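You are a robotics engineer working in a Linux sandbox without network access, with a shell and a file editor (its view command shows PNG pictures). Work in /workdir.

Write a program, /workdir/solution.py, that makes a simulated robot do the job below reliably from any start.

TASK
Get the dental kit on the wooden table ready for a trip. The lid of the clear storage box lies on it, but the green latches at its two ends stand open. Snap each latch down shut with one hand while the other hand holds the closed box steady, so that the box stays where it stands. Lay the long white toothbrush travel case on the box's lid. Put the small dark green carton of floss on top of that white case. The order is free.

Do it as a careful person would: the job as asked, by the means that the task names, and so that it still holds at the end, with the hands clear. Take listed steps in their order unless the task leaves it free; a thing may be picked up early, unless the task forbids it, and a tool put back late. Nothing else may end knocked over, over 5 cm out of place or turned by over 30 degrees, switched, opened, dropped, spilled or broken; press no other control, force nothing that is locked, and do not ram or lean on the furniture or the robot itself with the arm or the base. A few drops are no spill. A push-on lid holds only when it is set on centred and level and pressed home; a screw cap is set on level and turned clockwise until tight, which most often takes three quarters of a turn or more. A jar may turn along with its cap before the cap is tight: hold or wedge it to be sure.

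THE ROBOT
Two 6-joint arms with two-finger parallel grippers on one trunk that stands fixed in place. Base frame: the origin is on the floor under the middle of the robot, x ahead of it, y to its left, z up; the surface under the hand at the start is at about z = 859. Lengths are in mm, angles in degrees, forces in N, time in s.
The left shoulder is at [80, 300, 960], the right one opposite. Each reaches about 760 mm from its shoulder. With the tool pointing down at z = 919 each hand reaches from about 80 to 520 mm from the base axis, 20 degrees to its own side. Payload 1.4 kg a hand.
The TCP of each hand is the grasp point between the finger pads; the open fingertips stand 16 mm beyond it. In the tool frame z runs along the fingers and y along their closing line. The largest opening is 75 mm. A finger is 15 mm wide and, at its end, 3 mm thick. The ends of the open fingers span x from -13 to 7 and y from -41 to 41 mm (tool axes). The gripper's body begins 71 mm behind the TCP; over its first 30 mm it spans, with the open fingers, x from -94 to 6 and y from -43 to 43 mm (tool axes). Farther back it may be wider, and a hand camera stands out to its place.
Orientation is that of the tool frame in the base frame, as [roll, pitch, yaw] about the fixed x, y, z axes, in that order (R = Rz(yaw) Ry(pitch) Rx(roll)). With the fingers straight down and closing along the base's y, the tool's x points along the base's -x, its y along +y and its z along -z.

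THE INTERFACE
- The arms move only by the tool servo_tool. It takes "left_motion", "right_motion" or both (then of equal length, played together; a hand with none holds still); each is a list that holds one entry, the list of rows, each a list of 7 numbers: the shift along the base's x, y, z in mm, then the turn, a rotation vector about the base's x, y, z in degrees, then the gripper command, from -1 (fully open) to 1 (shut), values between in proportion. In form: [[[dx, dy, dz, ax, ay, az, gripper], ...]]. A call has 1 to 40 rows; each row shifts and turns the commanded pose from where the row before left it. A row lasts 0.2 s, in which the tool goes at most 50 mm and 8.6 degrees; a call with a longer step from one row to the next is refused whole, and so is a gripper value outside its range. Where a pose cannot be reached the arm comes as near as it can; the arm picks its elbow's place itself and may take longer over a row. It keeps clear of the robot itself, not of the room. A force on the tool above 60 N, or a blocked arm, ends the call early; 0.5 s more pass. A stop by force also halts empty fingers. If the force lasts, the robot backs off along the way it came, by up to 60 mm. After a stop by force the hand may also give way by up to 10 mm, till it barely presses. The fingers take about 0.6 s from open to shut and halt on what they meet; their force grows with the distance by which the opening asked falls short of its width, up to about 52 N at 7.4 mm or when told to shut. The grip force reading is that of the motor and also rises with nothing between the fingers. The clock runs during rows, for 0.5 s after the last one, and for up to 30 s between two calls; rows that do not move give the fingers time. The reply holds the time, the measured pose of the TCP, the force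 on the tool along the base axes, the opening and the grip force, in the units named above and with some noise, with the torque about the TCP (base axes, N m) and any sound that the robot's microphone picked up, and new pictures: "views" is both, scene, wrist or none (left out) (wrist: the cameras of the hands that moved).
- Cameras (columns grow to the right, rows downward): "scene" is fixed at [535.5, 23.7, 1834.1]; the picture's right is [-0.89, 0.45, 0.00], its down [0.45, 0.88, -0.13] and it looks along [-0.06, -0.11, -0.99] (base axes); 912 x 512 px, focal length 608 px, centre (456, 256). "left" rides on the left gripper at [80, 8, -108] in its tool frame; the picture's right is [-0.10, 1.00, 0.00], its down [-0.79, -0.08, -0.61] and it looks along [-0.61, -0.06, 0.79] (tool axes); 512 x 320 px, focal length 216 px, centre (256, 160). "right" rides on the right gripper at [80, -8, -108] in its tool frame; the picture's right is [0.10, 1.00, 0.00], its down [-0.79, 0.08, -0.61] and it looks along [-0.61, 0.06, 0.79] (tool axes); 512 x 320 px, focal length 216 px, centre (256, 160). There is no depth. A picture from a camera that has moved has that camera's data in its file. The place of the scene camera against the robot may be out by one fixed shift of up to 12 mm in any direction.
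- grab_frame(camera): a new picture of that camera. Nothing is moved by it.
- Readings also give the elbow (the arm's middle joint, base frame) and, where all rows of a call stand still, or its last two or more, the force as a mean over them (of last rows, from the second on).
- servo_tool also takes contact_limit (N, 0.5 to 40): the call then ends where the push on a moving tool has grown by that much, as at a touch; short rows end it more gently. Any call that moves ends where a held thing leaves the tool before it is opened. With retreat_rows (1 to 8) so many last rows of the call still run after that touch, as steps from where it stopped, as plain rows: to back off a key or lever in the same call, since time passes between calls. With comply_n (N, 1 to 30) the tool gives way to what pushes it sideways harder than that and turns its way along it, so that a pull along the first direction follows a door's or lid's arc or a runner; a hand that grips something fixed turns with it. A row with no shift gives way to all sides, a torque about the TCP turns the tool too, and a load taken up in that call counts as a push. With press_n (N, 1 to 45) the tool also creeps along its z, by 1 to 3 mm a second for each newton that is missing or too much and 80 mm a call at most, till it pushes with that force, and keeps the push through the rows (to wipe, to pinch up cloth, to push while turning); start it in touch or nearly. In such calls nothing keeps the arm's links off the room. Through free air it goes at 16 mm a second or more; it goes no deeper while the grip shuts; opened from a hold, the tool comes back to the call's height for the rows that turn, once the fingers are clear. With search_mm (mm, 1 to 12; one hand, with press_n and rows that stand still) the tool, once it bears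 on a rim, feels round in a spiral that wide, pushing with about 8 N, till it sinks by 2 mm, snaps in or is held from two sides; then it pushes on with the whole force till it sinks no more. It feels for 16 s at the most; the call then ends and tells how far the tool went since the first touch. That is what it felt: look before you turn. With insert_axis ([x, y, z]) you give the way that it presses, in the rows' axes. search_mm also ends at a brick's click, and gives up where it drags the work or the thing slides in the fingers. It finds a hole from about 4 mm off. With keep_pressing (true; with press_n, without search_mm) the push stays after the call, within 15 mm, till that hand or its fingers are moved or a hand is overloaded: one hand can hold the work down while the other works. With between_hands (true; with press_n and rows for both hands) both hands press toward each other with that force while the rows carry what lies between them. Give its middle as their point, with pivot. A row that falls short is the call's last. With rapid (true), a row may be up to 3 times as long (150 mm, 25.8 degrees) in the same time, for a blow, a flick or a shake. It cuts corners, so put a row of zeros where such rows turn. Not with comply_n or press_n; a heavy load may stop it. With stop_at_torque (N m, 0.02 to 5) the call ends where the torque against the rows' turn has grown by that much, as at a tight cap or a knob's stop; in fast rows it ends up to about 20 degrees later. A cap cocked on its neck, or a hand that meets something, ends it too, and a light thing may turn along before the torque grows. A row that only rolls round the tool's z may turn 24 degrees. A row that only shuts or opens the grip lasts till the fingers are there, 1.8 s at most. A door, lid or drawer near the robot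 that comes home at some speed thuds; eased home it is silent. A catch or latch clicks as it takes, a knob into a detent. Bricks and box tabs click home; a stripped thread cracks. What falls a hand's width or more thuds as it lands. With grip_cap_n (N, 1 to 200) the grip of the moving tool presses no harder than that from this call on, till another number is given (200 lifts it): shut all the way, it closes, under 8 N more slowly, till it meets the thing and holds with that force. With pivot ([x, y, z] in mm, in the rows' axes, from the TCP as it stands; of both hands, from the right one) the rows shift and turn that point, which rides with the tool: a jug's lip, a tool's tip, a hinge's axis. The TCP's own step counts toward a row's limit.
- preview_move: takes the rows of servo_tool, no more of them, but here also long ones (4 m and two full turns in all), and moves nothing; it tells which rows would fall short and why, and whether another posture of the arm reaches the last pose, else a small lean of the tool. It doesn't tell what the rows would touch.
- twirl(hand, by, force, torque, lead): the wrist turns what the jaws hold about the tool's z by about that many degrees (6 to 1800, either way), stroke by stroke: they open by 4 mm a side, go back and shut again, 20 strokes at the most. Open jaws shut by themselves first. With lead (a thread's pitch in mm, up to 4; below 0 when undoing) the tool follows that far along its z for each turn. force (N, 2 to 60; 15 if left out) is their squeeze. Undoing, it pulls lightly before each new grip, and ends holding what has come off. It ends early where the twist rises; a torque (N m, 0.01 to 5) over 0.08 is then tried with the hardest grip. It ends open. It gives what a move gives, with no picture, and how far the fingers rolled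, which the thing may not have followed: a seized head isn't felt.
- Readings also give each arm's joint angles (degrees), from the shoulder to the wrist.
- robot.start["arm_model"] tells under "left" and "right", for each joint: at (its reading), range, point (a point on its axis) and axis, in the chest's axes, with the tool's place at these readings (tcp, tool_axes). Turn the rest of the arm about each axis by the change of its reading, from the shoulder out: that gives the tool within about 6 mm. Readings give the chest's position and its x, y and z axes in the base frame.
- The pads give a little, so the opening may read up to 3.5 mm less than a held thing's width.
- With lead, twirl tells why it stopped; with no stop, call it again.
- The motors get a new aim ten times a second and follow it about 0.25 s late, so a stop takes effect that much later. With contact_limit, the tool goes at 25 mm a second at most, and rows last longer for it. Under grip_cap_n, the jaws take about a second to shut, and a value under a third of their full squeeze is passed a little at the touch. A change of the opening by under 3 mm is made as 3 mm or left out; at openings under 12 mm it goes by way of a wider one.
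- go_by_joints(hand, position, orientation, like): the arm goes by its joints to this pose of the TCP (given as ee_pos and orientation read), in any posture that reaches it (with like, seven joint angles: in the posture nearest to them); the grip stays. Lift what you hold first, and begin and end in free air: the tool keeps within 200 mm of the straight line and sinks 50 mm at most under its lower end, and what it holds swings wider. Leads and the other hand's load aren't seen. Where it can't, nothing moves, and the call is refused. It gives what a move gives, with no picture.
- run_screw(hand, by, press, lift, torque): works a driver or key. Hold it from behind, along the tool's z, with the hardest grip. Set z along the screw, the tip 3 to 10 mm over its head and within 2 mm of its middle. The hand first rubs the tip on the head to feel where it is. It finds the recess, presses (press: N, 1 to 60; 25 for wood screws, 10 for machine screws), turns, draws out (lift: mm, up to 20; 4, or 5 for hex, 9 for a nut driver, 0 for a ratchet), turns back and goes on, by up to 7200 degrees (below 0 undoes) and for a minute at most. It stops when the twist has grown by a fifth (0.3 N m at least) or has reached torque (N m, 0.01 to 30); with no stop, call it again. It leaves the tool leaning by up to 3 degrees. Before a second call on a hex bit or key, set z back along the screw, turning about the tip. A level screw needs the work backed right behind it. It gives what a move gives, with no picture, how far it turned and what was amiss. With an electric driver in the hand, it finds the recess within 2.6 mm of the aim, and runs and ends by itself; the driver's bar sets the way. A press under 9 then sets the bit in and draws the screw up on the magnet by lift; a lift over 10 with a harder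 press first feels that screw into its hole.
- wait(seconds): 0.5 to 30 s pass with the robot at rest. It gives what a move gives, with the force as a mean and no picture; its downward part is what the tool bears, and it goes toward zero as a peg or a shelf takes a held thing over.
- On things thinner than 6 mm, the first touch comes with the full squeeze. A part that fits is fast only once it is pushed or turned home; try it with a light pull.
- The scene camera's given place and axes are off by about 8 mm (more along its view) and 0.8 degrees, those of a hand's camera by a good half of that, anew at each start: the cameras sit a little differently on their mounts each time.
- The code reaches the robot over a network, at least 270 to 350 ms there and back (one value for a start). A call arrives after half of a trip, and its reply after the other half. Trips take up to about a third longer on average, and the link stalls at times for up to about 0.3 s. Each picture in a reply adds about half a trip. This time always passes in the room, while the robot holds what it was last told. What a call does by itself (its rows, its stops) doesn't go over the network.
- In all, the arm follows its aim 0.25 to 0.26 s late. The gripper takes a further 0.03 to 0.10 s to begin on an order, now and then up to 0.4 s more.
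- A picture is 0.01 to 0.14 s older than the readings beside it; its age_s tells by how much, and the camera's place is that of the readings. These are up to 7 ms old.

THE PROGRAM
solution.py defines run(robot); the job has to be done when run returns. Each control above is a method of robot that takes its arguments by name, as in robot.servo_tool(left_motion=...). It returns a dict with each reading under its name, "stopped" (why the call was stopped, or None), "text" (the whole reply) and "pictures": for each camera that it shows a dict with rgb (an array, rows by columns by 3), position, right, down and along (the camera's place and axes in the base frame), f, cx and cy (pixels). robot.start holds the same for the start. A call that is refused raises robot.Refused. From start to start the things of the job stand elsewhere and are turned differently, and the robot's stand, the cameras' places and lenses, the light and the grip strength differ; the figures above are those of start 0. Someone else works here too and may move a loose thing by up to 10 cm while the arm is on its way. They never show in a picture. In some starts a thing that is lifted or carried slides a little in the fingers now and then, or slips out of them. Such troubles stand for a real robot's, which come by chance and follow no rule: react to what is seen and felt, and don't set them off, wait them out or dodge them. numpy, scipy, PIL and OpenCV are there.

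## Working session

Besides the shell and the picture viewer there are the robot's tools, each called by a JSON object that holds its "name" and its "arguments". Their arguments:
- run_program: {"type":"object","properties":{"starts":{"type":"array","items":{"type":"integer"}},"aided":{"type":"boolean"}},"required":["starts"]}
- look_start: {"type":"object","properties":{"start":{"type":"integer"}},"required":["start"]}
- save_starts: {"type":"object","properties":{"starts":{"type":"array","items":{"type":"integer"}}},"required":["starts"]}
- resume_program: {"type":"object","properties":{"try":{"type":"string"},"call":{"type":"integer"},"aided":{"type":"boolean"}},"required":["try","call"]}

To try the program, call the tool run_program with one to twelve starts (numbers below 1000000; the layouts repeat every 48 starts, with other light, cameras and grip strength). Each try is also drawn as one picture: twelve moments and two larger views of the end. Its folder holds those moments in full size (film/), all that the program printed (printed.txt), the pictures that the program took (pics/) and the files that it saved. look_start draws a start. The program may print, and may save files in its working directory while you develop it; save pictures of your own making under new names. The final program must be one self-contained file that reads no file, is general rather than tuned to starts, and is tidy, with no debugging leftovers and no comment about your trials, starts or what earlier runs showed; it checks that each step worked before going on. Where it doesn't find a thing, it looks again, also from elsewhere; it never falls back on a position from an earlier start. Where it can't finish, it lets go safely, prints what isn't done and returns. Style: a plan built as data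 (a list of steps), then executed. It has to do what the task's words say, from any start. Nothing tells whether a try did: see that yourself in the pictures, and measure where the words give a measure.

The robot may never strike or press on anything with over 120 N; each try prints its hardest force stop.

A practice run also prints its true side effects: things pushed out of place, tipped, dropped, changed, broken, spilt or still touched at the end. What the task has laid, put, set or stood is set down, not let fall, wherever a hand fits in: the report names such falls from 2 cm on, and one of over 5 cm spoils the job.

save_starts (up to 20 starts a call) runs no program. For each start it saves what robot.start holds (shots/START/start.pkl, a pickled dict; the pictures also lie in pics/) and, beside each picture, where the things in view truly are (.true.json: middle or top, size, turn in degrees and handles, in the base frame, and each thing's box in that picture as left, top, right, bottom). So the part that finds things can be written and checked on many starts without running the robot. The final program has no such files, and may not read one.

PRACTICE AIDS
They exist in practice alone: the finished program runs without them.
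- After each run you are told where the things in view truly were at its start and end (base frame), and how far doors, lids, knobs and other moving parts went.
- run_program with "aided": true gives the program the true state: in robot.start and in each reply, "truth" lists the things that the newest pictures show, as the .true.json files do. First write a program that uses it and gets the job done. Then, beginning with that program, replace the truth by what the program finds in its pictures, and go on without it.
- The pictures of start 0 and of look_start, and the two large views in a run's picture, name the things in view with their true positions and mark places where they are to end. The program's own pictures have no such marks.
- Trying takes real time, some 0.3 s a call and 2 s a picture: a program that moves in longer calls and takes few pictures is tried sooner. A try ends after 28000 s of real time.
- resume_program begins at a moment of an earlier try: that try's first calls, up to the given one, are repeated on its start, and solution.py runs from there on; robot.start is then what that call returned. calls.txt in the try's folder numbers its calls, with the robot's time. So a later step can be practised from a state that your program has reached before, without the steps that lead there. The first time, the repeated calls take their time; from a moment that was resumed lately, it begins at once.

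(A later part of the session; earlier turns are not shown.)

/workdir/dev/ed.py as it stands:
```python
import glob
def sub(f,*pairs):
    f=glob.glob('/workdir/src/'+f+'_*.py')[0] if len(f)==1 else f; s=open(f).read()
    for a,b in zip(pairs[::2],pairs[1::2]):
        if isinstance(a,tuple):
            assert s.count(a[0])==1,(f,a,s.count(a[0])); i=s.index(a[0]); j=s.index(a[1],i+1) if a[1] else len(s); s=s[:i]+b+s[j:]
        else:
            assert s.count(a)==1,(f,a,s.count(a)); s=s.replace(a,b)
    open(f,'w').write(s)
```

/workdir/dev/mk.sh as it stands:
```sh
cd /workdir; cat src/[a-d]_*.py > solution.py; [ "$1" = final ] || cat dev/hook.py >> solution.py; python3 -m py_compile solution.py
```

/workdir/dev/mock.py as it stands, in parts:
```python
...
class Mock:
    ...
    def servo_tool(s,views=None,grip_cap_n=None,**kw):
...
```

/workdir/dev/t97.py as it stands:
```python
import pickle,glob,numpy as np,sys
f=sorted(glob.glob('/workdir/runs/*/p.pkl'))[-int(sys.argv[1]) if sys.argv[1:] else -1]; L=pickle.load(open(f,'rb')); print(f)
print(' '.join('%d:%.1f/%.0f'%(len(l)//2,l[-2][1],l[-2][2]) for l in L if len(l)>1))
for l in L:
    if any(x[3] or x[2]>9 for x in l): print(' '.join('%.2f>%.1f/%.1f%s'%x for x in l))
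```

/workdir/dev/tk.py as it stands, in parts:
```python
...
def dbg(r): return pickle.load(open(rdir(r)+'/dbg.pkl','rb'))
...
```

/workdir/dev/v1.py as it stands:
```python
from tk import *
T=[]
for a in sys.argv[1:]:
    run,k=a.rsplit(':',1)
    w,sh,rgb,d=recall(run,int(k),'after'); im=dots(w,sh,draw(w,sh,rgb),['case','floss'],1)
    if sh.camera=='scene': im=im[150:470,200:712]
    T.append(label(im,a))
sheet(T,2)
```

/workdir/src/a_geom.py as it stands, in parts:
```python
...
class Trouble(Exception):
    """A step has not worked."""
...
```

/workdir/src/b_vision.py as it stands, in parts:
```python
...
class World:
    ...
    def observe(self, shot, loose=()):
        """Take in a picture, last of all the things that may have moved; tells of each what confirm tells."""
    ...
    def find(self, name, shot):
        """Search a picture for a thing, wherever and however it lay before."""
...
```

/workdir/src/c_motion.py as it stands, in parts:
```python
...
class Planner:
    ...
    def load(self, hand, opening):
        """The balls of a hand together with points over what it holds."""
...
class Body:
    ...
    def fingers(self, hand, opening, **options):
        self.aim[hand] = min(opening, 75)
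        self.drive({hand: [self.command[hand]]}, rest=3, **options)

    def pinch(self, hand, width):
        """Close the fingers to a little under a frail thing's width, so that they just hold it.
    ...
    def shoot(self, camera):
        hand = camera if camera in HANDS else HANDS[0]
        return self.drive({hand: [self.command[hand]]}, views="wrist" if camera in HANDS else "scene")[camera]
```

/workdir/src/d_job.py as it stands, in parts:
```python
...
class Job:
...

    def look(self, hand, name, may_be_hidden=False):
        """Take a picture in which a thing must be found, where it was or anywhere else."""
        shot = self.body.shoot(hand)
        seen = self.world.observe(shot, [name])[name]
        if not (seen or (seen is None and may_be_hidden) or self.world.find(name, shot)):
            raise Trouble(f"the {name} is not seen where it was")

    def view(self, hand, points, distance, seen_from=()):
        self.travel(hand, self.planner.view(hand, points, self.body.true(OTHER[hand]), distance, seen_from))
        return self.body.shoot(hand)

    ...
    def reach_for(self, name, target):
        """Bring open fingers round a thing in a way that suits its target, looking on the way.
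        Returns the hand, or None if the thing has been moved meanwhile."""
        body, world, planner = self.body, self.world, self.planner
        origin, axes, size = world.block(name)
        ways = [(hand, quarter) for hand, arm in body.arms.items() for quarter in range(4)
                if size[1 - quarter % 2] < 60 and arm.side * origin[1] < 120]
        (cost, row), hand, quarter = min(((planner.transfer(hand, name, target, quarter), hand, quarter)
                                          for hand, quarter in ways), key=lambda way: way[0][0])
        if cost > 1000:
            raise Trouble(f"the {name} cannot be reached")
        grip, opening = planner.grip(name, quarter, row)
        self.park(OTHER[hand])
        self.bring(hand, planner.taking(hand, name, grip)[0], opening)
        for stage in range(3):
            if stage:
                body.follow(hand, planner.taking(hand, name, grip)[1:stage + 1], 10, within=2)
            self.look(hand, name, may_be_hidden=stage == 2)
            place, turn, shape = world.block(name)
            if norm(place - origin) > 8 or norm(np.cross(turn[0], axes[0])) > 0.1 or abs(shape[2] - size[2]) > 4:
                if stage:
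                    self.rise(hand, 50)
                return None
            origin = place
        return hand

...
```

{"name": "resume_program", "arguments": {"try": "063_start160", "call": 94}}

```text
start 160: the program ran to its end; ended at 293 s after 29 calls; force stops 0; side effects: green pack broken; picture: runs/064_start160/film.png
truly, at the start (base frame, mm): clear storage box middle [561.0, 7.0, 891.0], turned 156.0 degrees; clear box front latch middle [622.0, 135.0, 938.0], turned to 90.0 degrees (shut 0.0, open 90.0); clear box back latch middle [508.0, -124.0, 938.0], turned to 90.0 degrees (shut 0.0, open 90.0); toothbrush travel case middle [457.0, -206.0, 873.0], turned 98.0 degrees; clear box lid middle [561.0, 7.0, 932.0], turned 156.0 degrees; mint floss pack middle [571.0, 303.0, 866.0], turned -117.0 degrees; throat lozenges pack middle [598.0, 215.0, 878.0], turned 178.0 degrees; guest towel middle [623.0, -453.0, 857.0], its own corners [[371.0, -288.0, 857.0], [356.0, -579.0, 860.0], [857.0, -609.0, 857.0], [873.0, -317.0, 858.0]], 100% lying open; whitening strips box middle [575.0, 77.0, 875.0], turned 156.0 degrees; floss picks box middle [544.0, -29.0, 875.0], turned 156.0 degrees; toothbrush middle [583.0, -16.0, 899.0], turned 156.0 degrees; battery tester button middle [765.0, -170.0, 876.0], slid to -0.0 (shut 0.0, open 2.0); cotton scarf middle [655.0, 596.0, 857.0], its own corners [[409.0, 858.0, 857.0], [400.0, 361.0, 859.0], [899.0, 339.0, 857.0], [908.0, 835.0, 857.0]], 100% lying open; rechargeable battery middle [766.0, 150.0, 867.0], turned -96.0 degrees; battery tester middle [782.0, -158.0, 867.0], turned -100.0 degrees; rechargeable battery middle [765.0, 119.0, 867.0], turned -92.0 degrees
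truly, at the end (base frame, mm): clear storage box middle [560.0, 7.0, 891.0], turned 157.0 degrees; clear box front latch middle [617.0, 128.0, 920.0], turned to -0.0 degrees (shut 0.0, open 90.0); clear box back latch middle [512.0, -117.0, 920.0], turned to -0.0 degrees (shut 0.0, open 90.0); toothbrush travel case middle [556.0, 7.0, 954.0], turned 147.0 degrees; clear box lid middle [560.0, 7.0, 932.0], turned 157.0 degrees; mint floss pack middle [571.0, 301.0, 866.0], turned -118.0 degrees; throat lozenges pack middle [598.0, 215.0, 878.0], turned 178.0 degrees; whitening strips box middle [573.0, 78.0, 875.0], turned 157.0 degrees; rechargeable battery middle [766.0, 150.0, 867.0], turned -96.0 degrees; rechargeable battery middle [765.0, 119.0, 867.0], turned -92.0 degrees; rechargeable battery middle [764.0, 88.0, 867.0], turned -88.0 degrees; cotton scarf middle [655.0, 596.0, 857.0], its own corners [[409.0, 858.0, 857.0], [400.0, 361.0, 859.0], [899.0, 339.0, 857.0], [908.0, 835.0, 857.0]], 100% lying open; battery dish middle [764.0, 72.0, 865.0], turned -92.0 degrees; rechargeable battery middle [763.0, 57.0, 867.0], turned -96.0 degrees; washcloth middle [882.0, 267.0, 859.0], its own corners [[784.0, 391.0, 860.0], [759.0, 178.0, 859.0], [974.0, 146.0, 859.0], [1002.0, 362.0, 859.0]], 100% lying open; toothbrush middle [582.0, -16.0, 899.0], turned 157.0 degrees
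truly, parts that move: clear box front latch turns from 0 (shut) to 90 (open) degrees: 90 at the start, -0 to 90 on the way, -0 at the end; clear box back latch turns from 0 (shut) to 90 (open) degrees: 90 at the start, -0 to 90 on the way, -0 at the end; battery tester button slides from 0 (shut) to 2 (open) mm: -0 at the start, -0 to -0 on the way, -0 at the end
7 stops 1
```

```bash
cd /workdir/dev; python3 t97.py
```

```text
/workdir/runs/064_start160/p.pkl
2:42.1/4 3:42.1/4 2:42.1/4 3:42.1/4 2:42.1/4 2:42.1/4
41.28>41.2/0.0SC
```

```bash
cd /workdir/dev; python3 -c "
import pickle
for l in pickle.load(open('/workdir/runs/064_start160/p.pkl','rb')): print(' '.join('%.2f>%.1f/%.1f%s'%x for x in l))"
tail -4 ../runs/064_start160/calls.txt | cut -c1-200
cat > /workdir/solution.py <<'EOF'
import numpy as np, pickle
def run(robot):
    rng=np.random.default_rng(0); S=[robot.start['left_gripper_width'],0,'']; W0=S[0]; B=W0-19.8; L=[]
    def go(w):
        r=robot.servo_tool(left_motion=[[[0]*6+[1-w/37.5]]*4]); S[:]=r['left_gripper_width'],r['left_grasp_force'],'S'*bool(r['stopped'])+'C'*('crack' in r['text'])
        L[-1].append((w,*S))
    for i in range(70):
        L.append([]); width=B+rng.normal()*0.5
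        go(width+7); go(S[0]-5.72)
        while S[1]<3.5 and S[0]>width-5 and not S[2]:
            for c in (5,-5.72): go(S[0]+c)
        if 'C' in S[2]: break
        go(W0+rng.uniform(-2,2))
    pickle.dump(L,open('p.pkl','wb'))
    print(len(L),'stops',sum(any(x[3] for x in l) for l in L))
EOF
```

```text
42.38>42.3/1.9 47.30>47.4/0.0 41.68>42.1/4.3 61.18>61.0/0.1
43.28>43.0/0.1 48.00>48.1/0.0 42.38>42.3/2.1 47.30>47.4/0.1 41.68>42.1/3.8 60.17>60.0/0.2
42.28>42.3/1.8 47.30>47.4/0.1 41.68>42.1/3.5 63.75>63.9/0.1
43.18>43.0/0.1 48.00>48.1/0.0 42.38>42.3/2.0 47.30>47.4/0.1 41.68>42.1/3.5 63.02>63.0/0.0
42.28>42.3/2.1 47.30>47.4/0.0 41.68>42.1/3.7 63.84>63.9/0.1
42.18>42.3/1.7 47.30>47.4/0.1 41.68>42.1/3.8 60.11>60.0/0.1
41.28>41.2/0.0SC
120 287.4 s servo_tool
121 289.0 s servo_tool
122 290.8 s servo_tool
123 292.7 s servo_tool
```

{"name": "resume_program", "arguments": {"try": "063_start160", "call": 94}}

```text
start 160: the program ran to its end; ended at 275 s after 19 calls; force stops 0; side effects: green pack broken; picture: runs/065_start160/film.png
truly, at the start (base frame, mm): clear storage box middle [561.0, 7.0, 891.0], turned 156.0 degrees; clear box front latch middle [622.0, 135.0, 938.0], turned to 90.0 degrees (shut 0.0, open 90.0); clear box back latch middle [508.0, -124.0, 938.0], turned to 90.0 degrees (shut 0.0, open 90.0); toothbrush travel case middle [457.0, -206.0, 873.0], turned 98.0 degrees; clear box lid middle [561.0, 7.0, 932.0], turned 156.0 degrees; mint floss pack middle [571.0, 303.0, 866.0], turned -117.0 degrees; throat lozenges pack middle [598.0, 215.0, 878.0], turned 178.0 degrees; guest towel middle [623.0, -453.0, 857.0], its own corners [[371.0, -288.0, 857.0], [356.0, -579.0, 860.0], [857.0, -609.0, 857.0],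 [873.0, -317.0, 858.0]], 100% lying open; whitening strips box middle [575.0, 77.0, 875.0], turned 156.0 degrees; floss picks box middle [544.0, -29.0, 875.0], turned 156.0 degrees; toothbrush middle [583.0, -16.0, 899.0], turned 156.0 degrees; battery tester button middle [765.0, -170.0, 876.0], slid to -0.0 (shut 0.0, open 2.0); cotton scarf middle [655.0, 596.0, 857.0], its own corners [[409.0, 858.0, 857.0], [400.0, 361.0, 859.0], [899.0, 339.0, 857.0], [908.0, 835.0, 857.0]], 100% lying open; rechargeable battery middle [766.0, 150.0, 867.0], turned -96.0 degrees; battery tester middle [782.0, -158.0, 867.0], turned -100.0 degrees; rechargeable battery middle [765.0, 119.0, 867.0], turned -92.0 degrees
truly, at the end (base frame, mm): clear storage box middle [560.0, 7.0, 891.0], turned 157.0 degrees; clear box front latch middle [617.0, 128.0, 920.0], turned to -0.0 degrees (shut 0.0, open 90.0); clear box back latch middle [512.0, -117.0, 920.0], turned to -0.0 degrees (shut 0.0, open 90.0); toothbrush travel case middle [556.0, 7.0, 954.0], turned 147.0 degrees; clear box lid middle [560.0, 7.0, 932.0], turned 157.0 degrees; mint floss pack middle [571.0, 301.0, 866.0], turned -118.0 degrees; throat lozenges pack middle [598.0, 215.0, 878.0], turned 178.0 degrees; whitening strips box middle [573.0, 78.0, 875.0], turned 157.0 degrees; rechargeable battery middle [766.0, 150.0, 867.0], turned -96.0 degrees; rechargeable battery middle [765.0, 119.0, 867.0], turned -92.0 degrees; rechargeable battery middle [764.0, 88.0, 867.0], turned -88.0 degrees; cotton scarf middle [655.0, 596.0, 857.0], its own corners [[409.0, 858.0, 857.0], [400.0, 361.0, 859.0], [899.0, 339.0, 857.0], [908.0, 835.0, 857.0]], 100% lying open; battery dish middle [764.0, 72.0, 865.0], turned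 -92.0 degrees; rechargeable battery middle [763.0, 57.0, 867.0], turned -96.0 degrees; washcloth middle [882.0, 267.0, 859.0], its own corners [[784.0, 391.0, 860.0], [759.0, 178.0, 859.0], [974.0, 146.0, 859.0], [1002.0, 362.0, 859.0]], 100% lying open; toothbrush middle [582.0, -16.0, 899.0], turned 157.0 degrees
truly, parts that move: clear box front latch turns from 0 (shut) to 90 (open) degrees: 90 at the start, -0 to 90 on the way, -0 at the end; clear box back latch turns from 0 (shut) to 90 (open) degrees: 90 at the start, -0 to 90 on the way, -0 at the end; battery tester button slides from 0 (shut) to 2 (open) mm: -0 at the start, -0 to -0 on the way, -0 at the end
2 stops 1
```

```bash
cd /workdir/dev; python3 t97.py
```

```text
/workdir/runs/065_start160/p.pkl
4:41.9/4 5:46.9/0
49.62>49.9/0.0 44.18>43.9/0.0 48.90>49.0/0.1 43.28>43.0/0.6 48.00>48.1/0.0 42.38>42.3/2.7 47.30>47.4/0.0 41.68>42.1/3.1 47.10>46.9/0.0 41.18>41.4/0.1SC
```

```bash
cd /workdir/dev; cat > t98.py <<'EOF'
import pickle,sys
for d in ('063_start160','059_start146','056_start126','040_start80','040_start120','022_start73'):
    x=pickle.load(open('/workdir/runs/%s/dbg.pkl'%d,'rb')); D=x[0]; last=None; o=[]
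    for e in D:
        t=e['truth'].get('mint floss pack')
        if t and t['size']!=last: last=t['size']; o.append((e['shot'][1].get('call'),last))
    print(d,o)
EOF
python3 t98.py; python3 v1.py 063:160:26 063:160:30
```

```text
063_start160 [(0, [43.0, 28.0, 19.0])]
059_start146 [(0, [46.0, 30.0, 19.0])]
056_start126 [(0, [44.0, 29.0, 19.0])]
040_start80 [(0, [44.0, 29.0, 20.0])]
040_start120 [(0, [45.0, 29.0, 19.0])]
022_start73 [(0, [46.0, 30.0, 19.0])]
```

View /workdir/dev/z.png

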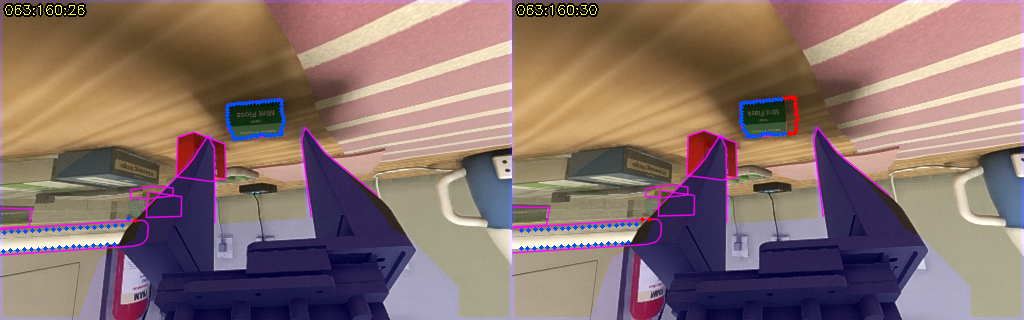

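```bash
cd /workdir/runs; cat 047*/solution.py; cut -c1-200 047*/printed.txt; cat 042*/printed.txt | cut -c1-50; cut -c1-150 048*/printed.txt
```

```text
import numpy as np
def run(robot):
    s=[1]
    def raw(w,n=1,move=True,**k):
        s[0]*=-1
        return robot.servo_tool(left_motion=[[[0,0,0.3*s[0]*move,0,0,0,1-w/37.5]]*n],**k)
    f=lambda r:'%.1f/%.0f'%(r['left_gripper_width'],r['left_grasp_force'])
    for name,step,k in (('plain5.5',5.5,{}),('cap200 5.5',5.5,dict(grip_cap_n=200)),('plain3.2',3.2,{}),('plain2',2,{}),('plain1',1,{}),('plain20',20,{})):
        out=[]
        for i in range(40 if step>3 else 10):
            raw(60,1,False,**k); a=raw(30+step,2,False,**k); r=raw(30,**k); r2=raw(30,2,False)
            out.append('%.1f>%s>%.1f'%(a['left_gripper_width'],f(r),r2['left_gripper_width']))
        print(name,' '.join(out))
plain5.5 35.1>30.0/0>30.0 35.1>30.0/0>30.0 35.1>30.0/0>30.0 35.1>30.0/0>30.0 35.1>30.0/0>30.0 35.1>30.0/0>30.0 35.1>30.0/0>30.0 35.1>30.0/0>30.0 35.1>30.0/0>30.0 35.1>30.0/0>30.0 35.1>30.0/0>30.0 35.1
cap200 5.5 35.1>30.0/0>30.0 35.1>30.0/0>30.0 35.1>30.0/0>30.0 35.1>30.0/0>30.0 35.1>30.0/0>30.0 35.1>30.0/0>30.0 35.1>30.0/0>30.0 35.1>30.0/0>30.0 35.1>30.0/0>30.0 35.1>30.0/0>30.0 35.1>30.0/0>30.0 35
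plain3.2 33.0>30.0/0>30.0 33.0>30.0/0>30.0 33.0>30.0/0>30.0 33.0>30.0/0>30.0 33.0>30.0/0>30.0 33.0>30.0/0>30.0 33.0>30.0/0>30.0 33.0>30.0/0>30.0 33.0>30.0/0>30.0 33.0>30.0/0>30.0 33.0>30.0/0>30.0 33.0
plain2 31.9>29.0/0>29.0 31.9>29.0/0>29.0 31.9>29.0/0>29.0 31.9>29.0/0>29.0 31.9>29.0/0>29.0 31.9>29.0/0>29.0 31.9>29.0/0>29.0 31.9>29.0/0>29.0 31.9>29.0/0>29.0 31.9>29.0/0>29.0
plain1 31.1>31.1/0>31.1 31.1>31.1/0>31.1 31.1>31.1/0>31.1 31.1>31.1/0>31.1 31.1>31.1/0>31.1 31.1>31.1/0>31.1 31.1>31.1/0>31.1 31.1>31.1/0>31.1 31.1>31.1/0>31.1 31.1>31.1/0>31.1
plain20 50.0>30.0/0>30.0 50.0>30.0/0>30.0 50.0>30.0/0>30.0 50.0>30.0/0>30.0 50.0>30.0/0>30.0 50.0>30.0/0>30.0 50.0>30.0/0>30.0 50.0>30.0/0>30.0 50.0>30.0/0>30.0 50.0>30.0/0>30.0 50.0>30.0/0>30.0 50.0>
ask 45.4 cap 200 -> 45.8 F 0.0 dt 1.8 
ask 45.0 cap 200 -> 45.0 F 0.9 dt 1.8 
ask 44.6 cap 200 -> 45.0 F 0.2 dt 1.7 
ask 44.2 cap 200 -> 44.4 F 2.1 dt 1.8 
ask 43.8 cap 200 -> 44.2 F 4.0 dt 1.8 
ask 43.4 cap 200 -> 44.0 F 5.0 dt 1.9 
ask 43.0 cap 200 -> 43.9 F 5.2 dt 1.9 
ask 42.6 cap 200 -> 43.0 F 10.1 dt 2.0 
ask 42.2 cap 200 -> 43.2 F 7.5 dt 1.6 
ask 41.8 cap 200 -> 42.5 F 10.3 dt 2.1 
ask 41.4 cap 200 -> 42.8 F 7.7 dt 1.8 
ask 41.0 cap 200 -> 42.5 F 9.3 dt 1.8 
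ask 40.6 cap 200 -> 42.2 F 10.5 dt 1.9 
ask 40.2 cap 200 -> 42.0 F 10.4 dt 1.9 
ask 39.8 cap 200 -> 41.8 F 10.2 dt 1.8 
ask 39.4 cap 200 -> 40.9 F 12.5 dt 1.6 
ask 39.0 cap 200 -> 40.8 F 11.6 dt 1.9 
ask 38.6 cap 200 -> 40.0 F 13.3 dt 1.8 CRACK

 28.5 3.1
29.4/6 29.4/6 29.4/6 29.4/6 29.4/6 29.4/6 29.4/6 29.4/6 29.4/6 29.4/6 29.4/6 29.6/5 29.6/6 29.6/6 29.6/6 29.6/6 29.6/6 29.6/7 29.8/6 29.8/6 29.8/7 29.
 28.0 3.1
27.9/2S 28.1/1 28.1/1 28.3/0 28.3/0 28.3/0 28.3/0 28.6/0 26.7/13 27.9/2 28.1/1 28.1/1 28.3/0 28.3/0 28.3/0 28.3/0 28.3/0 28.3/0 28.3/0 28.3/0 28.3/0 2
 28.5 5.5
28.6/0 28.6/0 28.6/0 28.6/0 28.6/0 28.6/0 28.6/0 28.6/0 28.6/0 28.6/0 28.6/0 28.6/0 28.6/0 28.6/0 28.6/0 28.6/0 28.6/0 28.6/0 28.6/0 28.6/0 28.6/0 28.
 28 5.5
28.6/0 28.6/0 28.6/0 28.6/0 28.6/0 28.6/0 28.6/0 28.6/0 28.6/0 28.6/0 28.6/0 28.6/0 28.6/0 28.6/0 28.6/0 28.6/0 28.6/0 28.6/0 28.6/0 28.6/0 28.6/0 28.
```

```bash
cd /workdir/dev; cat > /workdir/solution.py <<'EOF'
import numpy as np, pickle
def run(robot):
    rng=np.random.default_rng(0); S=[robot.start['left_gripper_width'],0,'']; W0=S[0]; B=W0-19.8; L=[]
    def go(w):
        r=robot.servo_tool(left_motion=[[[0]*6+[1-w/37.5]]*4]); S[:]=r['left_gripper_width'],r['left_grasp_force'],'S'*bool(r['stopped'])+'C'*('crack' in r['text'])
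        L[-1].append((w,*S))
    for i in range(60):
        L.append([]); width=B+rng.normal()*0.5
        for k in range(5):
            go(width+2.5-k); go(S[0]-1.8)
            if S[1]>(4 if i<40 else 6 if i<50 else 8) or S[2]: break
            go(width+8)
        if 'C' in S[2]: break
        go(W0+rng.uniform(-2,2))
    pickle.dump(L,open('p.pkl','wb'))
    print(len(L),'stops',sum(any(x[3] for x in l) for l in L))
EOF
```

```text
(no output)
```

{"name": "resume_program", "arguments": {"try": "063_start160", "call": 94}}

```text
start 160: the program ran to its end; ended at 632 s after 224 calls; force stops 0; side effects: green pack broken; picture: runs/066_start160/film.png
truly, at the start (base frame, mm): clear storage box middle [561.0, 7.0, 891.0], turned 156.0 degrees; clear box front latch middle [622.0, 135.0, 938.0], turned to 90.0 degrees (shut 0.0, open 90.0); clear box back latch middle [508.0, -124.0, 938.0], turned to 90.0 degrees (shut 0.0, open 90.0); toothbrush travel case middle [457.0, -206.0, 873.0], turned 98.0 degrees; clear box lid middle [561.0, 7.0, 932.0], turned 156.0 degrees; mint floss pack middle [571.0, 303.0, 866.0], turned -117.0 degrees; throat lozenges pack middle [598.0, 215.0, 878.0], turned 178.0 degrees; guest towel middle [623.0, -453.0, 857.0], its own corners [[371.0, -288.0, 857.0], [356.0, -579.0, 860.0], [857.0, -609.0, 857.0], [873.0, -317.0, 858.0]], 100% lying open; whitening strips box middle [575.0, 77.0, 875.0], turned 156.0 degrees; floss picks box middle [544.0, -29.0, 875.0], turned 156.0 degrees; toothbrush middle [583.0, -16.0, 899.0], turned 156.0 degrees; battery tester button middle [765.0, -170.0, 876.0], slid to -0.0 (shut 0.0, open 2.0); cotton scarf middle [655.0, 596.0, 857.0], its own corners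 [[409.0, 858.0, 857.0], [400.0, 361.0, 859.0], [899.0, 339.0, 857.0], [908.0, 835.0, 857.0]], 100% lying open; rechargeable battery middle [766.0, 150.0, 867.0], turned -96.0 degrees; battery tester middle [782.0, -158.0, 867.0], turned -100.0 degrees; rechargeable battery middle [765.0, 119.0, 867.0], turned -92.0 degrees
truly, at the end (base frame, mm): clear storage box middle [560.0, 7.0, 891.0], turned 157.0 degrees; clear box front latch middle [617.0, 128.0, 920.0], turned to -0.0 degrees (shut 0.0, open 90.0); clear box back latch middle [512.0, -117.0, 920.0], turned to -0.0 degrees (shut 0.0, open 90.0); toothbrush travel case middle [556.0, 7.0, 954.0], turned 147.0 degrees; clear box lid middle [560.0, 7.0, 932.0], turned 157.0 degrees; mint floss pack middle [571.0, 301.0, 866.0], turned -118.0 degrees; throat lozenges pack middle [598.0, 215.0, 878.0], turned 178.0 degrees; whitening strips box middle [573.0, 78.0, 875.0], turned 157.0 degrees; rechargeable battery middle [766.0, 150.0, 867.0], turned -96.0 degrees; rechargeable battery middle [765.0, 119.0, 867.0], turned -92.0 degrees; rechargeable battery middle [764.0, 88.0, 867.0], turned -88.0 degrees; cotton scarf middle [655.0, 596.0, 857.0], its own corners [[409.0, 858.0, 857.0], [400.0, 361.0, 859.0], [899.0, 339.0, 857.0], [908.0, 835.0, 857.0]], 100% lying open; battery dish middle [764.0, 72.0, 865.0], turned -92.0 degrees; rechargeable battery middle [763.0, 57.0, 867.0], turned -96.0 degrees; washcloth middle [882.0, 267.0, 859.0], its own corners [[784.0, 391.0, 860.0], [759.0, 178.0, 859.0], [974.0, 146.0, 859.0], [1002.0, 362.0, 859.0]], 100% lying open; toothbrush middle [582.0, -16.0, 899.0], turned 157.0 degrees
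truly, parts that move: clear box front latch turns from 0 (shut) to 90 (open) degrees: 90 at the start, -0 to 90 on the way, -0 at the end; clear box back latch turns from 0 (shut) to 90 (open) degrees: 90 at the start, -0 to 90 on the way, -0 at the end; battery tester button slides from 0 (shut) to 2 (open) mm: -0 at the start, -0 to -0 on the way, -0 at the end
21 stops 8
```

```bash
cd /workdir/dev; python3 t97.py | cut -c1-900 | head -12
```

```text
/workdir/runs/066_start160/p.pkl
4:40.9/8 4:41.2/6 3:41.2/6 6:40.7/8 4:40.7/8 4:40.7/8 3:40.7/7 3:41.2/5 3:40.9/5 6:40.7/7 4:40.7/8 4:40.7/8 6:40.7/6 6:39.1/10 7:39.1/6 6:39.6/5 6:39.3/5 7:39.1/8 7:38.9/9 7:39.1/7 7:40.2/1
44.86>45.1/0.1 43.30>42.3/1.8 50.36>50.4/0.0 43.86>43.5/0.0 41.70>43.5/0.0 50.36>50.4/0.1 42.86>42.6/1.1 40.80>40.9/7.6S 61.18>61.0/0.1
45.45>45.3/0.1 43.50>45.3/0.1 50.95>51.3/0.0 44.45>44.2/0.1 42.40>44.2/0.1 50.95>51.3/0.0 43.45>43.2/0.0 41.40>43.2/0.0 50.95>51.3/0.1 42.45>42.3/0.7 40.50>40.7/7.9S 63.02>62.6/0.1
44.45>44.6/0.1 42.80>41.9/0.8 49.95>49.9/0.1 43.45>43.7/0.0 41.90>41.4/2.7 49.95>50.4/0.1 42.45>42.3/0.1 40.50>40.7/7.7S 63.84>63.7/0.0
44.49>44.6/0.0 42.80>41.9/0.7 49.99>49.9/0.1 43.49>43.7/0.1 41.90>41.4/3.0 49.99>50.4/0.1 42.49>42.3/0.0 40.50>40.7/7.6S 60.11>59.6/0.0
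44.74>44.6/0.0 42.80>41.9/1.9 50.24>49.9/0.1 43.74>43.7/0.0 41.90>41.4/3.1 50.24>50.4/0.1 42.74>42.3/0.0 40.50>40.7/7.9S 60.60>60.5/0.1
44.47>44.6/0.0 42.80>41.9/0.8 49.97>49.9/0.0 43.47>43.7/0.0 41.90>41.4/2.8 49.97>50.4/0.1 42.47>42.3/0.0 40.50>40.7/7.6S 62.69>62.6/0.0
44.43>44.6/0.0 42.80>41.9/0.7 49.93>49.9/0.0 43.43>43.9/0.1 42.10>43.9/0.0 49.93>49.9/0.0 42.43>43.0/0.1 41.20>43.0/0.1 49.93>49.9/0.1 41.43>40.5/8.7 38.70>39.1/9.6 64.02>63.9/0.1
44.57>45.1/0.1 43.30>45.1/0.0 50.07>49.9/0.0 43.57>43.9/0.0 42.10>40.9/0.0 50.07>49.9/0.1 42.57>43.0/0.0 41.20>43.0/0.0 50.07>49.9/0.0 41.57>42.1/0.1 40.30>42.1/0.0 50.07>49.9/0.0 40.57>40.9/0.1 39.10>39.1/6.5S 62.70>63.2/0.0
44.47>44.2/0.1 42.40>44.2/0.1 49.97>50.1/0.0 43.47>43.0/0.0 41.20>40.2/0.9 49.97>50.4/0.0 42.47>42.3/0.1 40.50>42.3/0.1 49.97>50.4/0.1 41.47>41.4/0.1 39.60>41.4/0.0 49.97>50.4/0.0 40.47>40.5/0.6 38.70>38.9/9.1 63.66>63.9/0.1
44.17>44.2/0.0 42.40>44.2/0.1 49.67>50.1/0.1 43.17>43.0/0.0 41.20>40.2/0.3 49.67>49.2/0.0 42.17>42.3/0.0 40.50>42.3/0.0 49.67>49.2/0.1 41.17>41.4/0.0 39.60>41.4/0.1 49.67>49.2/0.0 40.17>40.2/0.8 38.40>38.0/0.1C
```

```bash
cd /workdir/runs; for d in 058* 059* 063*; do sed -n "/put ('floss/,\$p" $d/log.txt | grep width | head -5 | awk -v d=$d 'BEGIN{printf "%s ",substr(d,10)} {printf "%s/%s ",$2,$3} END{print ""}'; done
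cat > /workdir/solution.py <<'EOF'
import numpy as np, pickle
def run(robot):
    rng=np.random.default_rng(0); S=[robot.start['left_gripper_width'],0,'']; W0=S[0]; B=W0-19.8; L=[]
    def go(w):
        r=robot.servo_tool(left_motion=[[[0]*6+[1-w/37.5]]*4]); S[:]=r['left_gripper_width'],r['left_grasp_force'],'S'*bool(r['stopped'])+'C'*('crack' in r['text'])
        L[-1].append((w,*S))
    for i in range(80):
        L.append([]); width=B+rng.normal()*0.5
        go(width+7); go(S[0]-5.7)
        while S[1]<2 and S[0]>width-5 and not S[2]:
            for c in (5,-5.7): go(S[0]+c)
        if 'C' in S[2]: break
        go(W0+rng.uniform(-2,2))
    pickle.dump(L,open('p.pkl','wb'))
    print(len(L),'stops',sum(any(x[3] for x in l) for l in L))
EOF
```

```text
105 48.6/2.4 48.6/3.0 48.6/2.9 48.6/3.2 48.6/2.8 
120 43.5/8.6 43.5/7.7 43.5/7.8 43.5/8.0 43.5/8.1 
126 45.8/4.6 45.8/4.6 45.8/4.7 45.8/4.6 45.8/4.7 
128 28.3/11.5 28.3/10.9 28.3/11.2 28.3/11.5 28.3/11.6 
129 28.1/9.2 28.1/8.9 28.1/8.9 28.1/9.0 28.1/8.8 
130 28.3/13.8 28.3/13.4 28.3/13.8 28.3/14.2 28.3/14.2 
153 47.7/5.4 47.7/5.2 47.7/5.5 47.7/5.1 47.7/5.6 
80 28.0/8.5 28.0/9.3 28.0/9.0 28.0/9.1 28.0/8.6 
126 28.0/6.8 28.0/7.6 28.0/7.2 28.0/7.1 28.0/7.4 
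131 
144 28.8/14.4 28.8/14.6 28.8/14.5 28.8/13.6 28.8/13.9 
145 28.6/6.3 28.6/6.7 28.6/7.1 28.6/7.0 28.6/6.7 
146 26.2/8.1 26.2/8.1 26.2/8.7 26.2/8.3 26.2/7.8 
147 28.0/7.4 28.0/7.9 28.0/7.5 27.7/7.6 28.0/7.3 
148 27.8/19.1 27.8/19.3 27.8/19.2 27.8/18.8 27.8/18.8 
149 28.3/5.1 28.3/5.3 28.3/5.0 28.3/5.2 28.3/5.4 
151 27.8/10.0 27.8/9.5 27.8/9.7 27.8/9.1 27.8/9.8 
152 27.4/8.1 27.4/8.1 27.2/8.5 27.2/8.2 27.4/7.9 
131 28.9/8.9 28.9/8.6 28.9/8.8 28.9/8.3 28.9/8.8 
145 28.4/9.2 28.4/8.7 28.4/9.1 28.4/8.5 28.4/8.8 
146 28.7/10.3 28.7/9.8 28.7/9.4 28.7/9.3 28.7/9.9 
154 28.5/15.1 28.5/15.2 28.5/14.7 28.2/14.7 28.2/14.9 
155 42.5/10.6 42.5/10.7 42.5/10.6 42.5/10.5 42.5/10.7 
156 28.3/9.0 28.3/9.1 28.3/9.3 28.3/9.3 28.3/9.8 
157 44.6/10.8 44.6/10.1 44.6/10.5 44.6/10.1 44.6/10.5 
158 28.9/8.4 28.9/8.2 28.9/8.2 28.9/8.7 28.9/8.7 
159 27.5/6.0 27.5/6.2 27.5/5.6 27.5/6.4 27.5/5.9 
160 50.4/0.2 50.4/0.1 50.4/0.0 50.4/0.1 50.6/0.1 
161 28.6/10.4 28.6/9.7 28.6/10.4 28.6/9.7 28.6/10.0 
162 28.1/10.9 28.3/10.9 27.7/10.7 27.7/11.8 27.7/10.8 
```

{"name": "resume_program", "arguments": {"try": "063_start160", "call": 94}}

```text
start 160: the program ran to its end; ended at 1165 s after 520 calls; force stops 0; side effects: none; picture: runs/067_start160/film.png
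truly, at the start (base frame, mm): clear storage box middle [561.0, 7.0, 891.0], turned 156.0 degrees; clear box front latch middle [622.0, 135.0, 938.0], turned to 90.0 degrees (shut 0.0, open 90.0); clear box back latch middle [508.0, -124.0, 938.0], turned to 90.0 degrees (shut 0.0, open 90.0); toothbrush travel case middle [457.0, -206.0, 873.0], turned 98.0 degrees; clear box lid middle [561.0, 7.0, 932.0], turned 156.0 degrees; mint floss pack middle [571.0, 303.0, 866.0], turned -117.0 degrees; throat lozenges pack middle [598.0, 215.0, 878.0], turned 178.0 degrees; guest towel middle [623.0, -453.0, 857.0], its own corners [[371.0, -288.0, 857.0], [356.0, -579.0, 860.0], [857.0, -609.0, 857.0], [873.0, -317.0, 858.0]], 100% lying open; whitening strips box middle [575.0, 77.0, 875.0], turned 156.0 degrees; floss picks box middle [544.0, -29.0, 875.0], turned 156.0 degrees; toothbrush middle [583.0, -16.0, 899.0], turned 156.0 degrees; battery tester button middle [765.0, -170.0, 876.0], slid to -0.0 (shut 0.0, open 2.0); cotton scarf middle [655.0, 596.0, 857.0], its own corners [[409.0, 858.0, 857.0], [400.0, 361.0, 859.0], [899.0, 339.0, 857.0], [908.0, 835.0, 857.0]], 100% lying open; rechargeable battery middle [766.0, 150.0, 867.0], turned -96.0 degrees; battery tester middle [782.0, -158.0, 867.0], turned -100.0 degrees; rechargeable battery middle [765.0, 119.0, 867.0], turned -92.0 degrees
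truly, at the end (base frame, mm): clear storage box middle [560.0, 7.0, 891.0], turned 157.0 degrees; clear box front latch middle [617.0, 128.0, 920.0], turned to -0.0 degrees (shut 0.0, open 90.0); clear box back latch middle [512.0, -117.0, 920.0], turned to -0.0 degrees (shut 0.0, open 90.0); toothbrush travel case middle [556.0, 7.0, 954.0], turned 147.0 degrees; clear box lid middle [560.0, 7.0, 932.0], turned 157.0 degrees; mint floss pack middle [571.0, 302.0, 866.0], turned -117.0 degrees; throat lozenges pack middle [598.0, 215.0, 878.0], turned 178.0 degrees; whitening strips box middle [573.0, 78.0, 875.0], turned 157.0 degrees; rechargeable battery middle [766.0, 150.0, 867.0], turned -96.0 degrees; rechargeable battery middle [765.0, 119.0, 867.0], turned -92.0 degrees; rechargeable battery middle [764.0, 88.0, 867.0], turned -88.0 degrees; cotton scarf middle [655.0, 596.0, 857.0], its own corners [[409.0, 858.0, 857.0], [400.0, 361.0, 859.0], [899.0, 339.0, 857.0], [908.0, 835.0, 857.0]], 100% lying open; battery dish middle [764.0, 72.0, 865.0], turned -92.0 degrees; rechargeable battery middle [763.0, 57.0, 867.0], turned -96.0 degrees; washcloth middle [882.0, 267.0, 859.0], its own corners [[784.0, 391.0, 860.0], [759.0, 178.0, 859.0], [974.0, 146.0, 859.0], [1002.0, 362.0, 859.0]], 100% lying open; toothbrush middle [582.0, -16.0, 899.0], turned 157.0 degrees
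truly, parts that move: clear box front latch turns from 0 (shut) to 90 (open) degrees: 90 at the start, -0 to 90 on the way, -0 at the end; clear box back latch turns from 0 (shut) to 90 (open) degrees: 90 at the start, -0 to 90 on the way, -0 at the end; battery tester button slides from 0 (shut) to 2 (open) mm: -0 at the start, -0 to -0 on the way, -0 at the end
80 stops 16
```

```bash
cd /workdir/dev; python3 t97.py | cut -c1-900 | head -8
```

```text
/workdir/runs/067_start160/p.pkl
3:42.1/4 3:42.6/2 3:42.1/3 4:42.1/4 3:42.1/4 2:42.3/2 2:42.1/3 2:42.6/2 3:42.1/4 2:42.6/2 3:42.1/3 3:42.1/4 4:42.1/4 3:42.1/3 2:42.3/2 2:42.1/3 3:42.1/4 2:42.3/2 3:42.1/3 3:42.6/2 2:42.1/3 4:42.1/4 2:42.3/2 4:42.1/4 4:42.1/4 2:42.3/2 3:42.1/3 2:42.6/2 3:42.1/3 2:42.6/2 3:42.1/3 3:42.6/2 3:42.1/3 4:42.1/3 3:42.3/2 3:42.1/3 4:42.1/3 3:42.3/2 3:42.1/3 2:42.6/2 3:42.1/3 3:42.1/4 2:42.3/2 3:42.1/3 3:42.1/4 2:42.3/2 3:42.1/3 3:42.1/4 2:42.3/2 2:42.1/4 2:42.6/2 3:42.1/4 4:42.1/4 2:42.3/3 2:42.1/4 3:42.1/4 3:42.1/4 4:42.1/4 3:42.3/2 3:42.1/3 4:42.1/4 3:42.1/4 2:42.3/2 2:42.1/3 3:42.1/4 2:42.3/2 3:42.1/3 3:42.1/3 3:42.3/2 2:42.1/3 3:42.1/4 3:42.1/4 3:42.1/4 1:42.3/2 2:42.1/3 2:42.6/2 2:42.1/3 3:42.1/3 3:42.1/3 2:42.3/2
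48.95>49.0/0.0 43.30>43.0/0.0 48.00>48.1/0.0 42.40>42.6/1.9 47.60>47.6/0.0 41.90>42.1/4.2S 63.84>64.2/0.0
48.97>49.2/0.0 43.50>43.2/0.0 48.20>48.3/0.1 42.60>42.6/1.3 47.60>47.6/0.2 41.90>42.1/3.7S 62.69>63.0/0.1
49.22>49.2/0.1 43.50>43.2/0.1 48.20>48.3/0.0 42.60>42.6/1.4 47.60>47.6/0.2 41.90>42.1/3.7S 62.99>63.0/0.0
49.97>50.1/0.0 44.40>44.2/0.1 49.20>49.2/0.0 43.50>43.2/0.0 48.20>48.3/0.1 42.60>42.6/1.8 47.60>47.6/0.1 41.90>42.1/3.9S 61.45>61.2/0.0
50.20>50.1/0.1 44.40>44.2/0.0 49.20>49.2/0.2 43.50>43.2/0.0 48.20>48.3/0.0 42.60>42.6/1.9 47.60>47.6/0.1 41.90>42.1/3.7S 63.43>63.0/0.1
50.09>50.1/0.0 44.40>44.2/0.1 49.20>49.2/0.0 43.50>43.2/0.2 48.20>48.3/0.1 42.60>42.6/1.0 47.60>47.6/0.0 41.90>42.1/3.3S 63.87>64.2/0.0
```

```bash
cd /workdir/dev; python3 -c "
import pickle,collections
C=collections.Counter()
for l in pickle.load(open('/workdir/runs/067_start160/p.pkl','rb')):
    l=l[:-1]
    for k in range(1,len(l),2):
        if l[k][2]>0.6 or l[k][3] or l[k-1][3]: C['from %.1f%s prevF %d -> %.1f %s'%(l[k-1][1],l[k-1][3],k>1 and l[k-2][2]>0.6,l[k][1],l[k][3])]+=1
for k in sorted(C): print(k,C[k])"
```

```text
from 47.4 prevF 1 -> 42.1  8
from 47.6 prevF 1 -> 42.1  29
from 47.6 prevF 1 -> 42.1 S 16
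from 48.1 prevF 0 -> 42.3  25
from 48.1 prevF 0 -> 42.6  3
from 48.3 prevF 0 -> 42.6  42
from 48.5 prevF 0 -> 42.8  10
```

```bash
cd /workdir; sed -i 's/go(width+7); go(S\[0\]-5.7)/go(width+9); go(S[0]-7.7)/; s/(5,-5.7)/(7,-7.7)/' solution.py; grep -n "7.7" solution.py
```

```text
9:        go(width+9); go(S[0]-7.7)
11:            for c in (7,-7.7): go(S[0]+c)
```

{"name": "resume_program", "arguments": {"try": "059_start146", "call": 91}}

```text
start 146: the program ran to its end; ended at 1039 s after 450 calls; force stops 0; side effects: none; picture: runs/068_start146/film.png
truly, at the start (base frame, mm): clear storage box middle [549.0, 41.0, 905.0], turned 175.0 degrees; clear box front latch middle [565.0, 182.0, 952.0], turned to 90.0 degrees (shut 0.0, open 90.0); clear box back latch middle [542.0, -100.0, 952.0], turned to 90.0 degrees (shut 0.0, open 90.0); toothbrush travel case middle [627.0, -166.0, 887.0], turned -108.0 degrees; clear box lid middle [549.0, 41.0, 946.0], turned 175.0 degrees; mint floss pack middle [486.0, 274.0, 879.0], turned 0.0 degrees; whitening strips box middle [540.0, 112.0, 889.0], turned 175.0 degrees; throat lozenges pack middle [648.0, 264.0, 891.0], turned 179.0 degrees; toothbrush middle [578.0, 27.0, 912.0], turned 175.0 degrees; floss picks box middle [546.0, 1.0, 889.0], turned 175.0 degrees; guest towel middle [632.0, -474.0, 870.0], its own corners [[378.0, -313.0, 871.0], [367.0, -604.0, 873.0], [868.0, -627.0, 871.0], [879.0, -335.0, 871.0]], 100% lying open; cotton scarf middle [649.0, 575.0, 870.0], its own corners [[399.0, 833.0, 871.0], [397.0, 337.0, 872.0], [897.0, 321.0, 871.0], [898.0, 818.0, 871.0]], 100% lying open; rechargeable battery middle [767.0, 130.0, 881.0], turned -95.0 degrees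; rechargeable battery middle [766.0, 99.0, 881.0], turned -91.0 degrees; rechargeable battery middle [765.0, 68.0, 881.0], turned -87.0 degrees; battery dish middle [765.0, 52.0, 879.0], turned -91.0 degrees
truly, at the end (base frame, mm): clear storage box middle [550.0, 41.0, 905.0], turned 175.0 degrees; clear box front latch middle [566.0, 173.0, 933.0], turned to -0.0 degrees (shut 0.0, open 90.0); clear box back latch middle [544.0, -92.0, 933.0], turned to -0.0 degrees (shut 0.0, open 90.0); toothbrush travel case middle [541.0, 36.0, 968.0], turned -42.0 degrees; clear box lid middle [550.0, 41.0, 946.0], turned 175.0 degrees; mint floss pack middle [488.0, 277.0, 879.0], turned 0.0 degrees; throat lozenges pack middle [648.0, 264.0, 891.0], turned 179.0 degrees; whitening strips box middle [541.0, 112.0, 889.0], turned 175.0 degrees; toothbrush middle [579.0, 27.0, 912.0], turned 175.0 degrees; floss picks box middle [547.0, 1.0, 889.0], turned 175.0 degrees; rechargeable battery middle [767.0, 130.0, 881.0], turned -95.0 degrees; rechargeable battery middle [766.0, 99.0, 881.0], turned -91.0 degrees; cotton scarf middle [649.0, 575.0, 870.0], its own corners [[399.0, 833.0, 871.0], [397.0, 337.0, 872.0], [897.0, 321.0, 871.0], [898.0, 818.0, 871.0]], 100% lying open; rechargeable battery middle [765.0, 68.0, 881.0], turned -87.0 degrees; battery dish middle [765.0, 52.0, 879.0], turned -91.0 degrees; rechargeable battery middle [765.0, 37.0, 881.0], turned -95.0 degrees
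truly, parts that move: clear box front latch turns from 0 (shut) to 90 (open) degrees: 90 at the start, -0 to 90 on the way, -0 at the end; clear box back latch turns from 0 (shut) to 90 (open) degrees: 90 at the start, -0 to 90 on the way, -0 at the end
80 stops 8
```

```bash
cd /workdir/dev; python3 t97.py | cut -c1-900 | head -6
```

```text
/workdir/runs/068_start146/p.pkl
2:28.3/9 2:29.0/3 2:29.0/4 3:29.0/4 2:29.0/4 2:29.0/4 1:28.7/5 2:29.0/4 2:29.0/4 3:29.0/4 2:29.0/2 2:29.0/3 3:29.0/3 1:29.4/2 2:29.0/4 2:29.0/3 2:29.0/4 2:29.4/2 2:29.0/3 3:29.0/3 2:29.0/4 2:29.4/2 2:29.0/3 3:29.0/4 3:28.7/4 3:28.7/4 3:28.7/4 2:28.7/4 3:28.7/3 1:29.0/2 2:29.0/3 4:28.7/4 3:28.7/4 3:29.0/2 3:29.0/4 3:28.7/4 3:28.7/4 3:29.0/2 2:29.0/3 3:28.7/4 2:29.0/2 2:29.0/3 2:28.7/4 3:28.7/4 2:28.7/4 2:29.0/2 2:29.0/3 3:28.7/4 3:28.7/4 1:29.0/2 3:29.0/3 3:28.7/4 2:29.0/2 2:29.0/4 1:28.7/5 1:29.0/3 2:29.0/3 3:28.7/4 3:28.7/4 3:28.7/4 2:29.0/2 2:29.0/3 2:29.0/2 2:29.0/3 2:28.7/4 2:28.7/4 3:28.7/3 2:29.0/2 3:29.0/4 1:28.7/4 2:29.0/2 3:29.0/3 3:28.7/4 2:28.7/3 2:28.7/3 3:28.7/4 2:28.7/4 3:28.7/4 2:29.0/2 2:29.0/3
37.17>37.1/0.0 29.40>29.4/1.2 36.40>36.4/0.1 28.70>29.0/3.2S 48.14>47.9/0.0
37.31>37.1/0.0 29.40>29.4/1.1 36.40>36.4/0.0 28.70>29.0/3.3S 49.24>49.0/0.2
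37.28>37.1/0.1 29.40>29.4/1.2 36.40>36.4/0.1 28.70>29.0/3.1S 50.13>50.0/0.1
37.46>37.1/0.0 29.40>29.4/1.1 36.40>36.4/0.0 28.70>29.0/3.3S 48.35>49.0/0.2
```

```bash
cd /workdir/dev; python3 -c "
import pickle,collections
for f in ('065_start160','067_start160','068_start146'):
  for l in pickle.load(open('/workdir/runs/%s/p.pkl'%f,'rb'))[:2]: print(' '.join('%.2f>%.1f/%.1f%s'%x for x in l))
C=collections.Counter()
for l in pickle.load(open('/workdir/runs/068_start146/p.pkl','rb')):
    l=l[:-1]
    for k in range(3,len(l),2):
        if l[k][2]>0.6 or l[k][3] or l[k-1][3]: C['prev %.1f>%.1f -> %.1f %s'%(l[k-2][0],l[k-2][1],l[k][1],l[k][3])]+=1
for k in sorted(C): print(k,C[k],end=' | ')"
```

```text
49.36>49.0/0.1 43.28>43.0/0.0 48.00>48.1/0.0 42.38>42.6/1.8 47.60>47.6/0.0 41.88>42.1/3.4 47.10>47.1/0.0 41.38>41.9/4.5 61.18>61.0/0.2
49.62>49.9/0.0 44.18>43.9/0.0 48.90>49.0/0.1 43.28>43.0/0.6 48.00>48.1/0.0 42.38>42.3/2.7 47.30>47.4/0.0 41.68>42.1/3.1 47.10>46.9/0.0 41.18>41.4/0.1SC
49.36>49.0/0.1 43.30>43.0/0.2 48.00>48.1/0.0 42.40>42.6/1.9 47.60>47.6/0.0 41.90>42.1/3.5 61.18>61.2/0.0
49.62>50.1/0.1 44.40>44.2/0.2 49.20>49.0/0.0 43.30>43.0/0.0 48.00>48.1/0.1 42.40>42.6/2.1 60.17>60.5/0.0
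37.56>37.4/0.1 29.70>29.7/1.1 36.70>36.8/0.2 29.10>28.3/9.0 47.38>47.2/0.0
37.82>37.4/0.1 29.70>29.4/0.9 36.40>36.4/0.1 28.70>29.0/2.6 46.37>45.8/0.0
prev 29.1>29.0 -> 28.7  27 | prev 29.1>29.0 -> 29.0  6 | prev 29.4>29.0 -> 28.7  1 | prev 29.4>29.0 -> 29.0  1 | prev 29.4>29.4 -> 29.0  12 | prev 29.4>29.4 -> 29.0 S 8 | prev 29.7>29.4 -> 29.0  4 | prev 29.7>29.7 -> 28.3  1 | prev 30.1>29.7 -> 29.0  32 | prev 30.4>30.1 -> 29.0  1 | prev 30.4>30.1 -> 29.4  8 | 
```

```bash
cd /workdir/dev; cat > e2.py <<'EOF'
from ed import sub
sub('c',('    def pinch(self','    def shoot('),'''    def pinch(self, hand, width):
        """Close the fingers on a frail thing, a millimetre farther each time, till they just hold it.
        They are exact only in moves of several millimetres, asked a little short of a whole number."""
        for _ in range(8):
            self.fingers(hand, min(self.openings[hand], width + 2) + 7)
            with suppress(Trouble):     # so light a touch may come and go, which ends the call
                self.fingers(hand, self.openings[hand] - 7.7)
            if self.squeezes[hand] >= PINCH_FORCE:
                return

''','self.squeezes[hand] > 1.2','self.squeezes[hand] > 0.6')
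sub('a','dict(case=16, floss=4), 4.5, 200','dict(case=16, floss=4), 2, 200')
EOF
python3 e2.py; sh mk.sh; python3 - <<'EOF'
import pickle,glob,numpy as np
F=[]
for d in glob.glob('/workdir/runs/063*'):
    D,MV,st=pickle.load(open(d+'/dbg.pkl','rb'))
    for (n,kw,r),(n2,kw2,r2) in zip(MV,MV[1:]):
        for h in('left','right'):
            if abs(r[h+'_gripper_width']-r2[h+'_gripper_width'])<.3 and r[h+'_grasp_force']<1.5 and r2[h+'_gripper_width']>8: F.append(r2[h+'_grasp_force'])
print(len(F),np.percentile(F,[50,90,99,99.9,100]))
EOF
grep -n "" ../runs/063_start158/log.txt | sed -n '/put (.case/,$p' | grep -B3 -A1 TROUBLE | cut -c1-220
```

```text
1409 [0.1    0.1    0.2    0.6184 0.7   ]
58:   go right #70 err [ 0.4  0.4 -0.5] F [-3.3 -2.3  0.9]
59:   20 observe #71 right [['case']] [-0.3 -0.9 -0.4] fi 87/87/0 bo 100/68/1 ca!36/63/2 ca!39/63/2 ca!28/64/2 ca!39/63/2 ca!39/63/2 ca!32/60/1 ca!8/70/0 
60:   21 find #71 right ['case'] [0. 0. 0.] False
61:TROUBLE the case is not seen where it was #71
62:make_safe () #71 cpu 26
--
102:   width 28.9 8.4 #110
103:   go left #111 err [0.1 2.1 1.6] F [-3.3  2.4 -2.7]
104:   #112 stopped in row 4 (left hand): the held thing left the tool; the commanded pose is now the measured one ['stopped in row 4 (left hand): the held thing left the tool; the commanded pose is now the measured one'
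105:TROUBLE a move ended early (stopped in row 4 (left hand): the held thing left the tool; the commanded pose is now the measured one) #112
106:make_safe () #112 cpu 46
--
118:   go left #123 err [-0.3 -0.2  1.4] F [ 2.6 -1.7 -0.4]
119:   35 observe #124 left [['floss']] [ 0.6 -0.6  1.2] bo 75/29/0 lo 88/43/1 ca 91/69/0 fl!0/0/0 fl!0/0/0 fl!0/0/0 fl!0/0/0 fl!0/0/0 fl!0/0/0 fl!0/0/0 fl!12/0/0 
120:   36 find #124 left ['floss'] [0. 0. 0.] False
121:TROUBLE the floss is not seen where it was #124
122:make_safe () #124 cpu 60
```

```bash
cd /workdir/dev; cat > e3.py <<'EOF'
from ed import sub
sub('d',('    def look(self','    def view('),'''    def look(self, hand, name, close_up):
        """Take a picture in which a thing must be found, where it was or anywhere else.
        Close up it may be hard to make out; the fingers then have to tell."""
        shot = self.body.shoot(hand)
        seen = self.world.observe(shot, [name])[name]
        if seen or (close_up and seen is None):
            return
        if not self.world.find(name, shot) and not close_up:
            raise Trouble(f"the {name} is not seen where it was")

''','may_be_hidden=stage == 2','close_up=stage == 2')
EOF
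python3 e3.py; sh mk.sh
```

```text
(no output)
```

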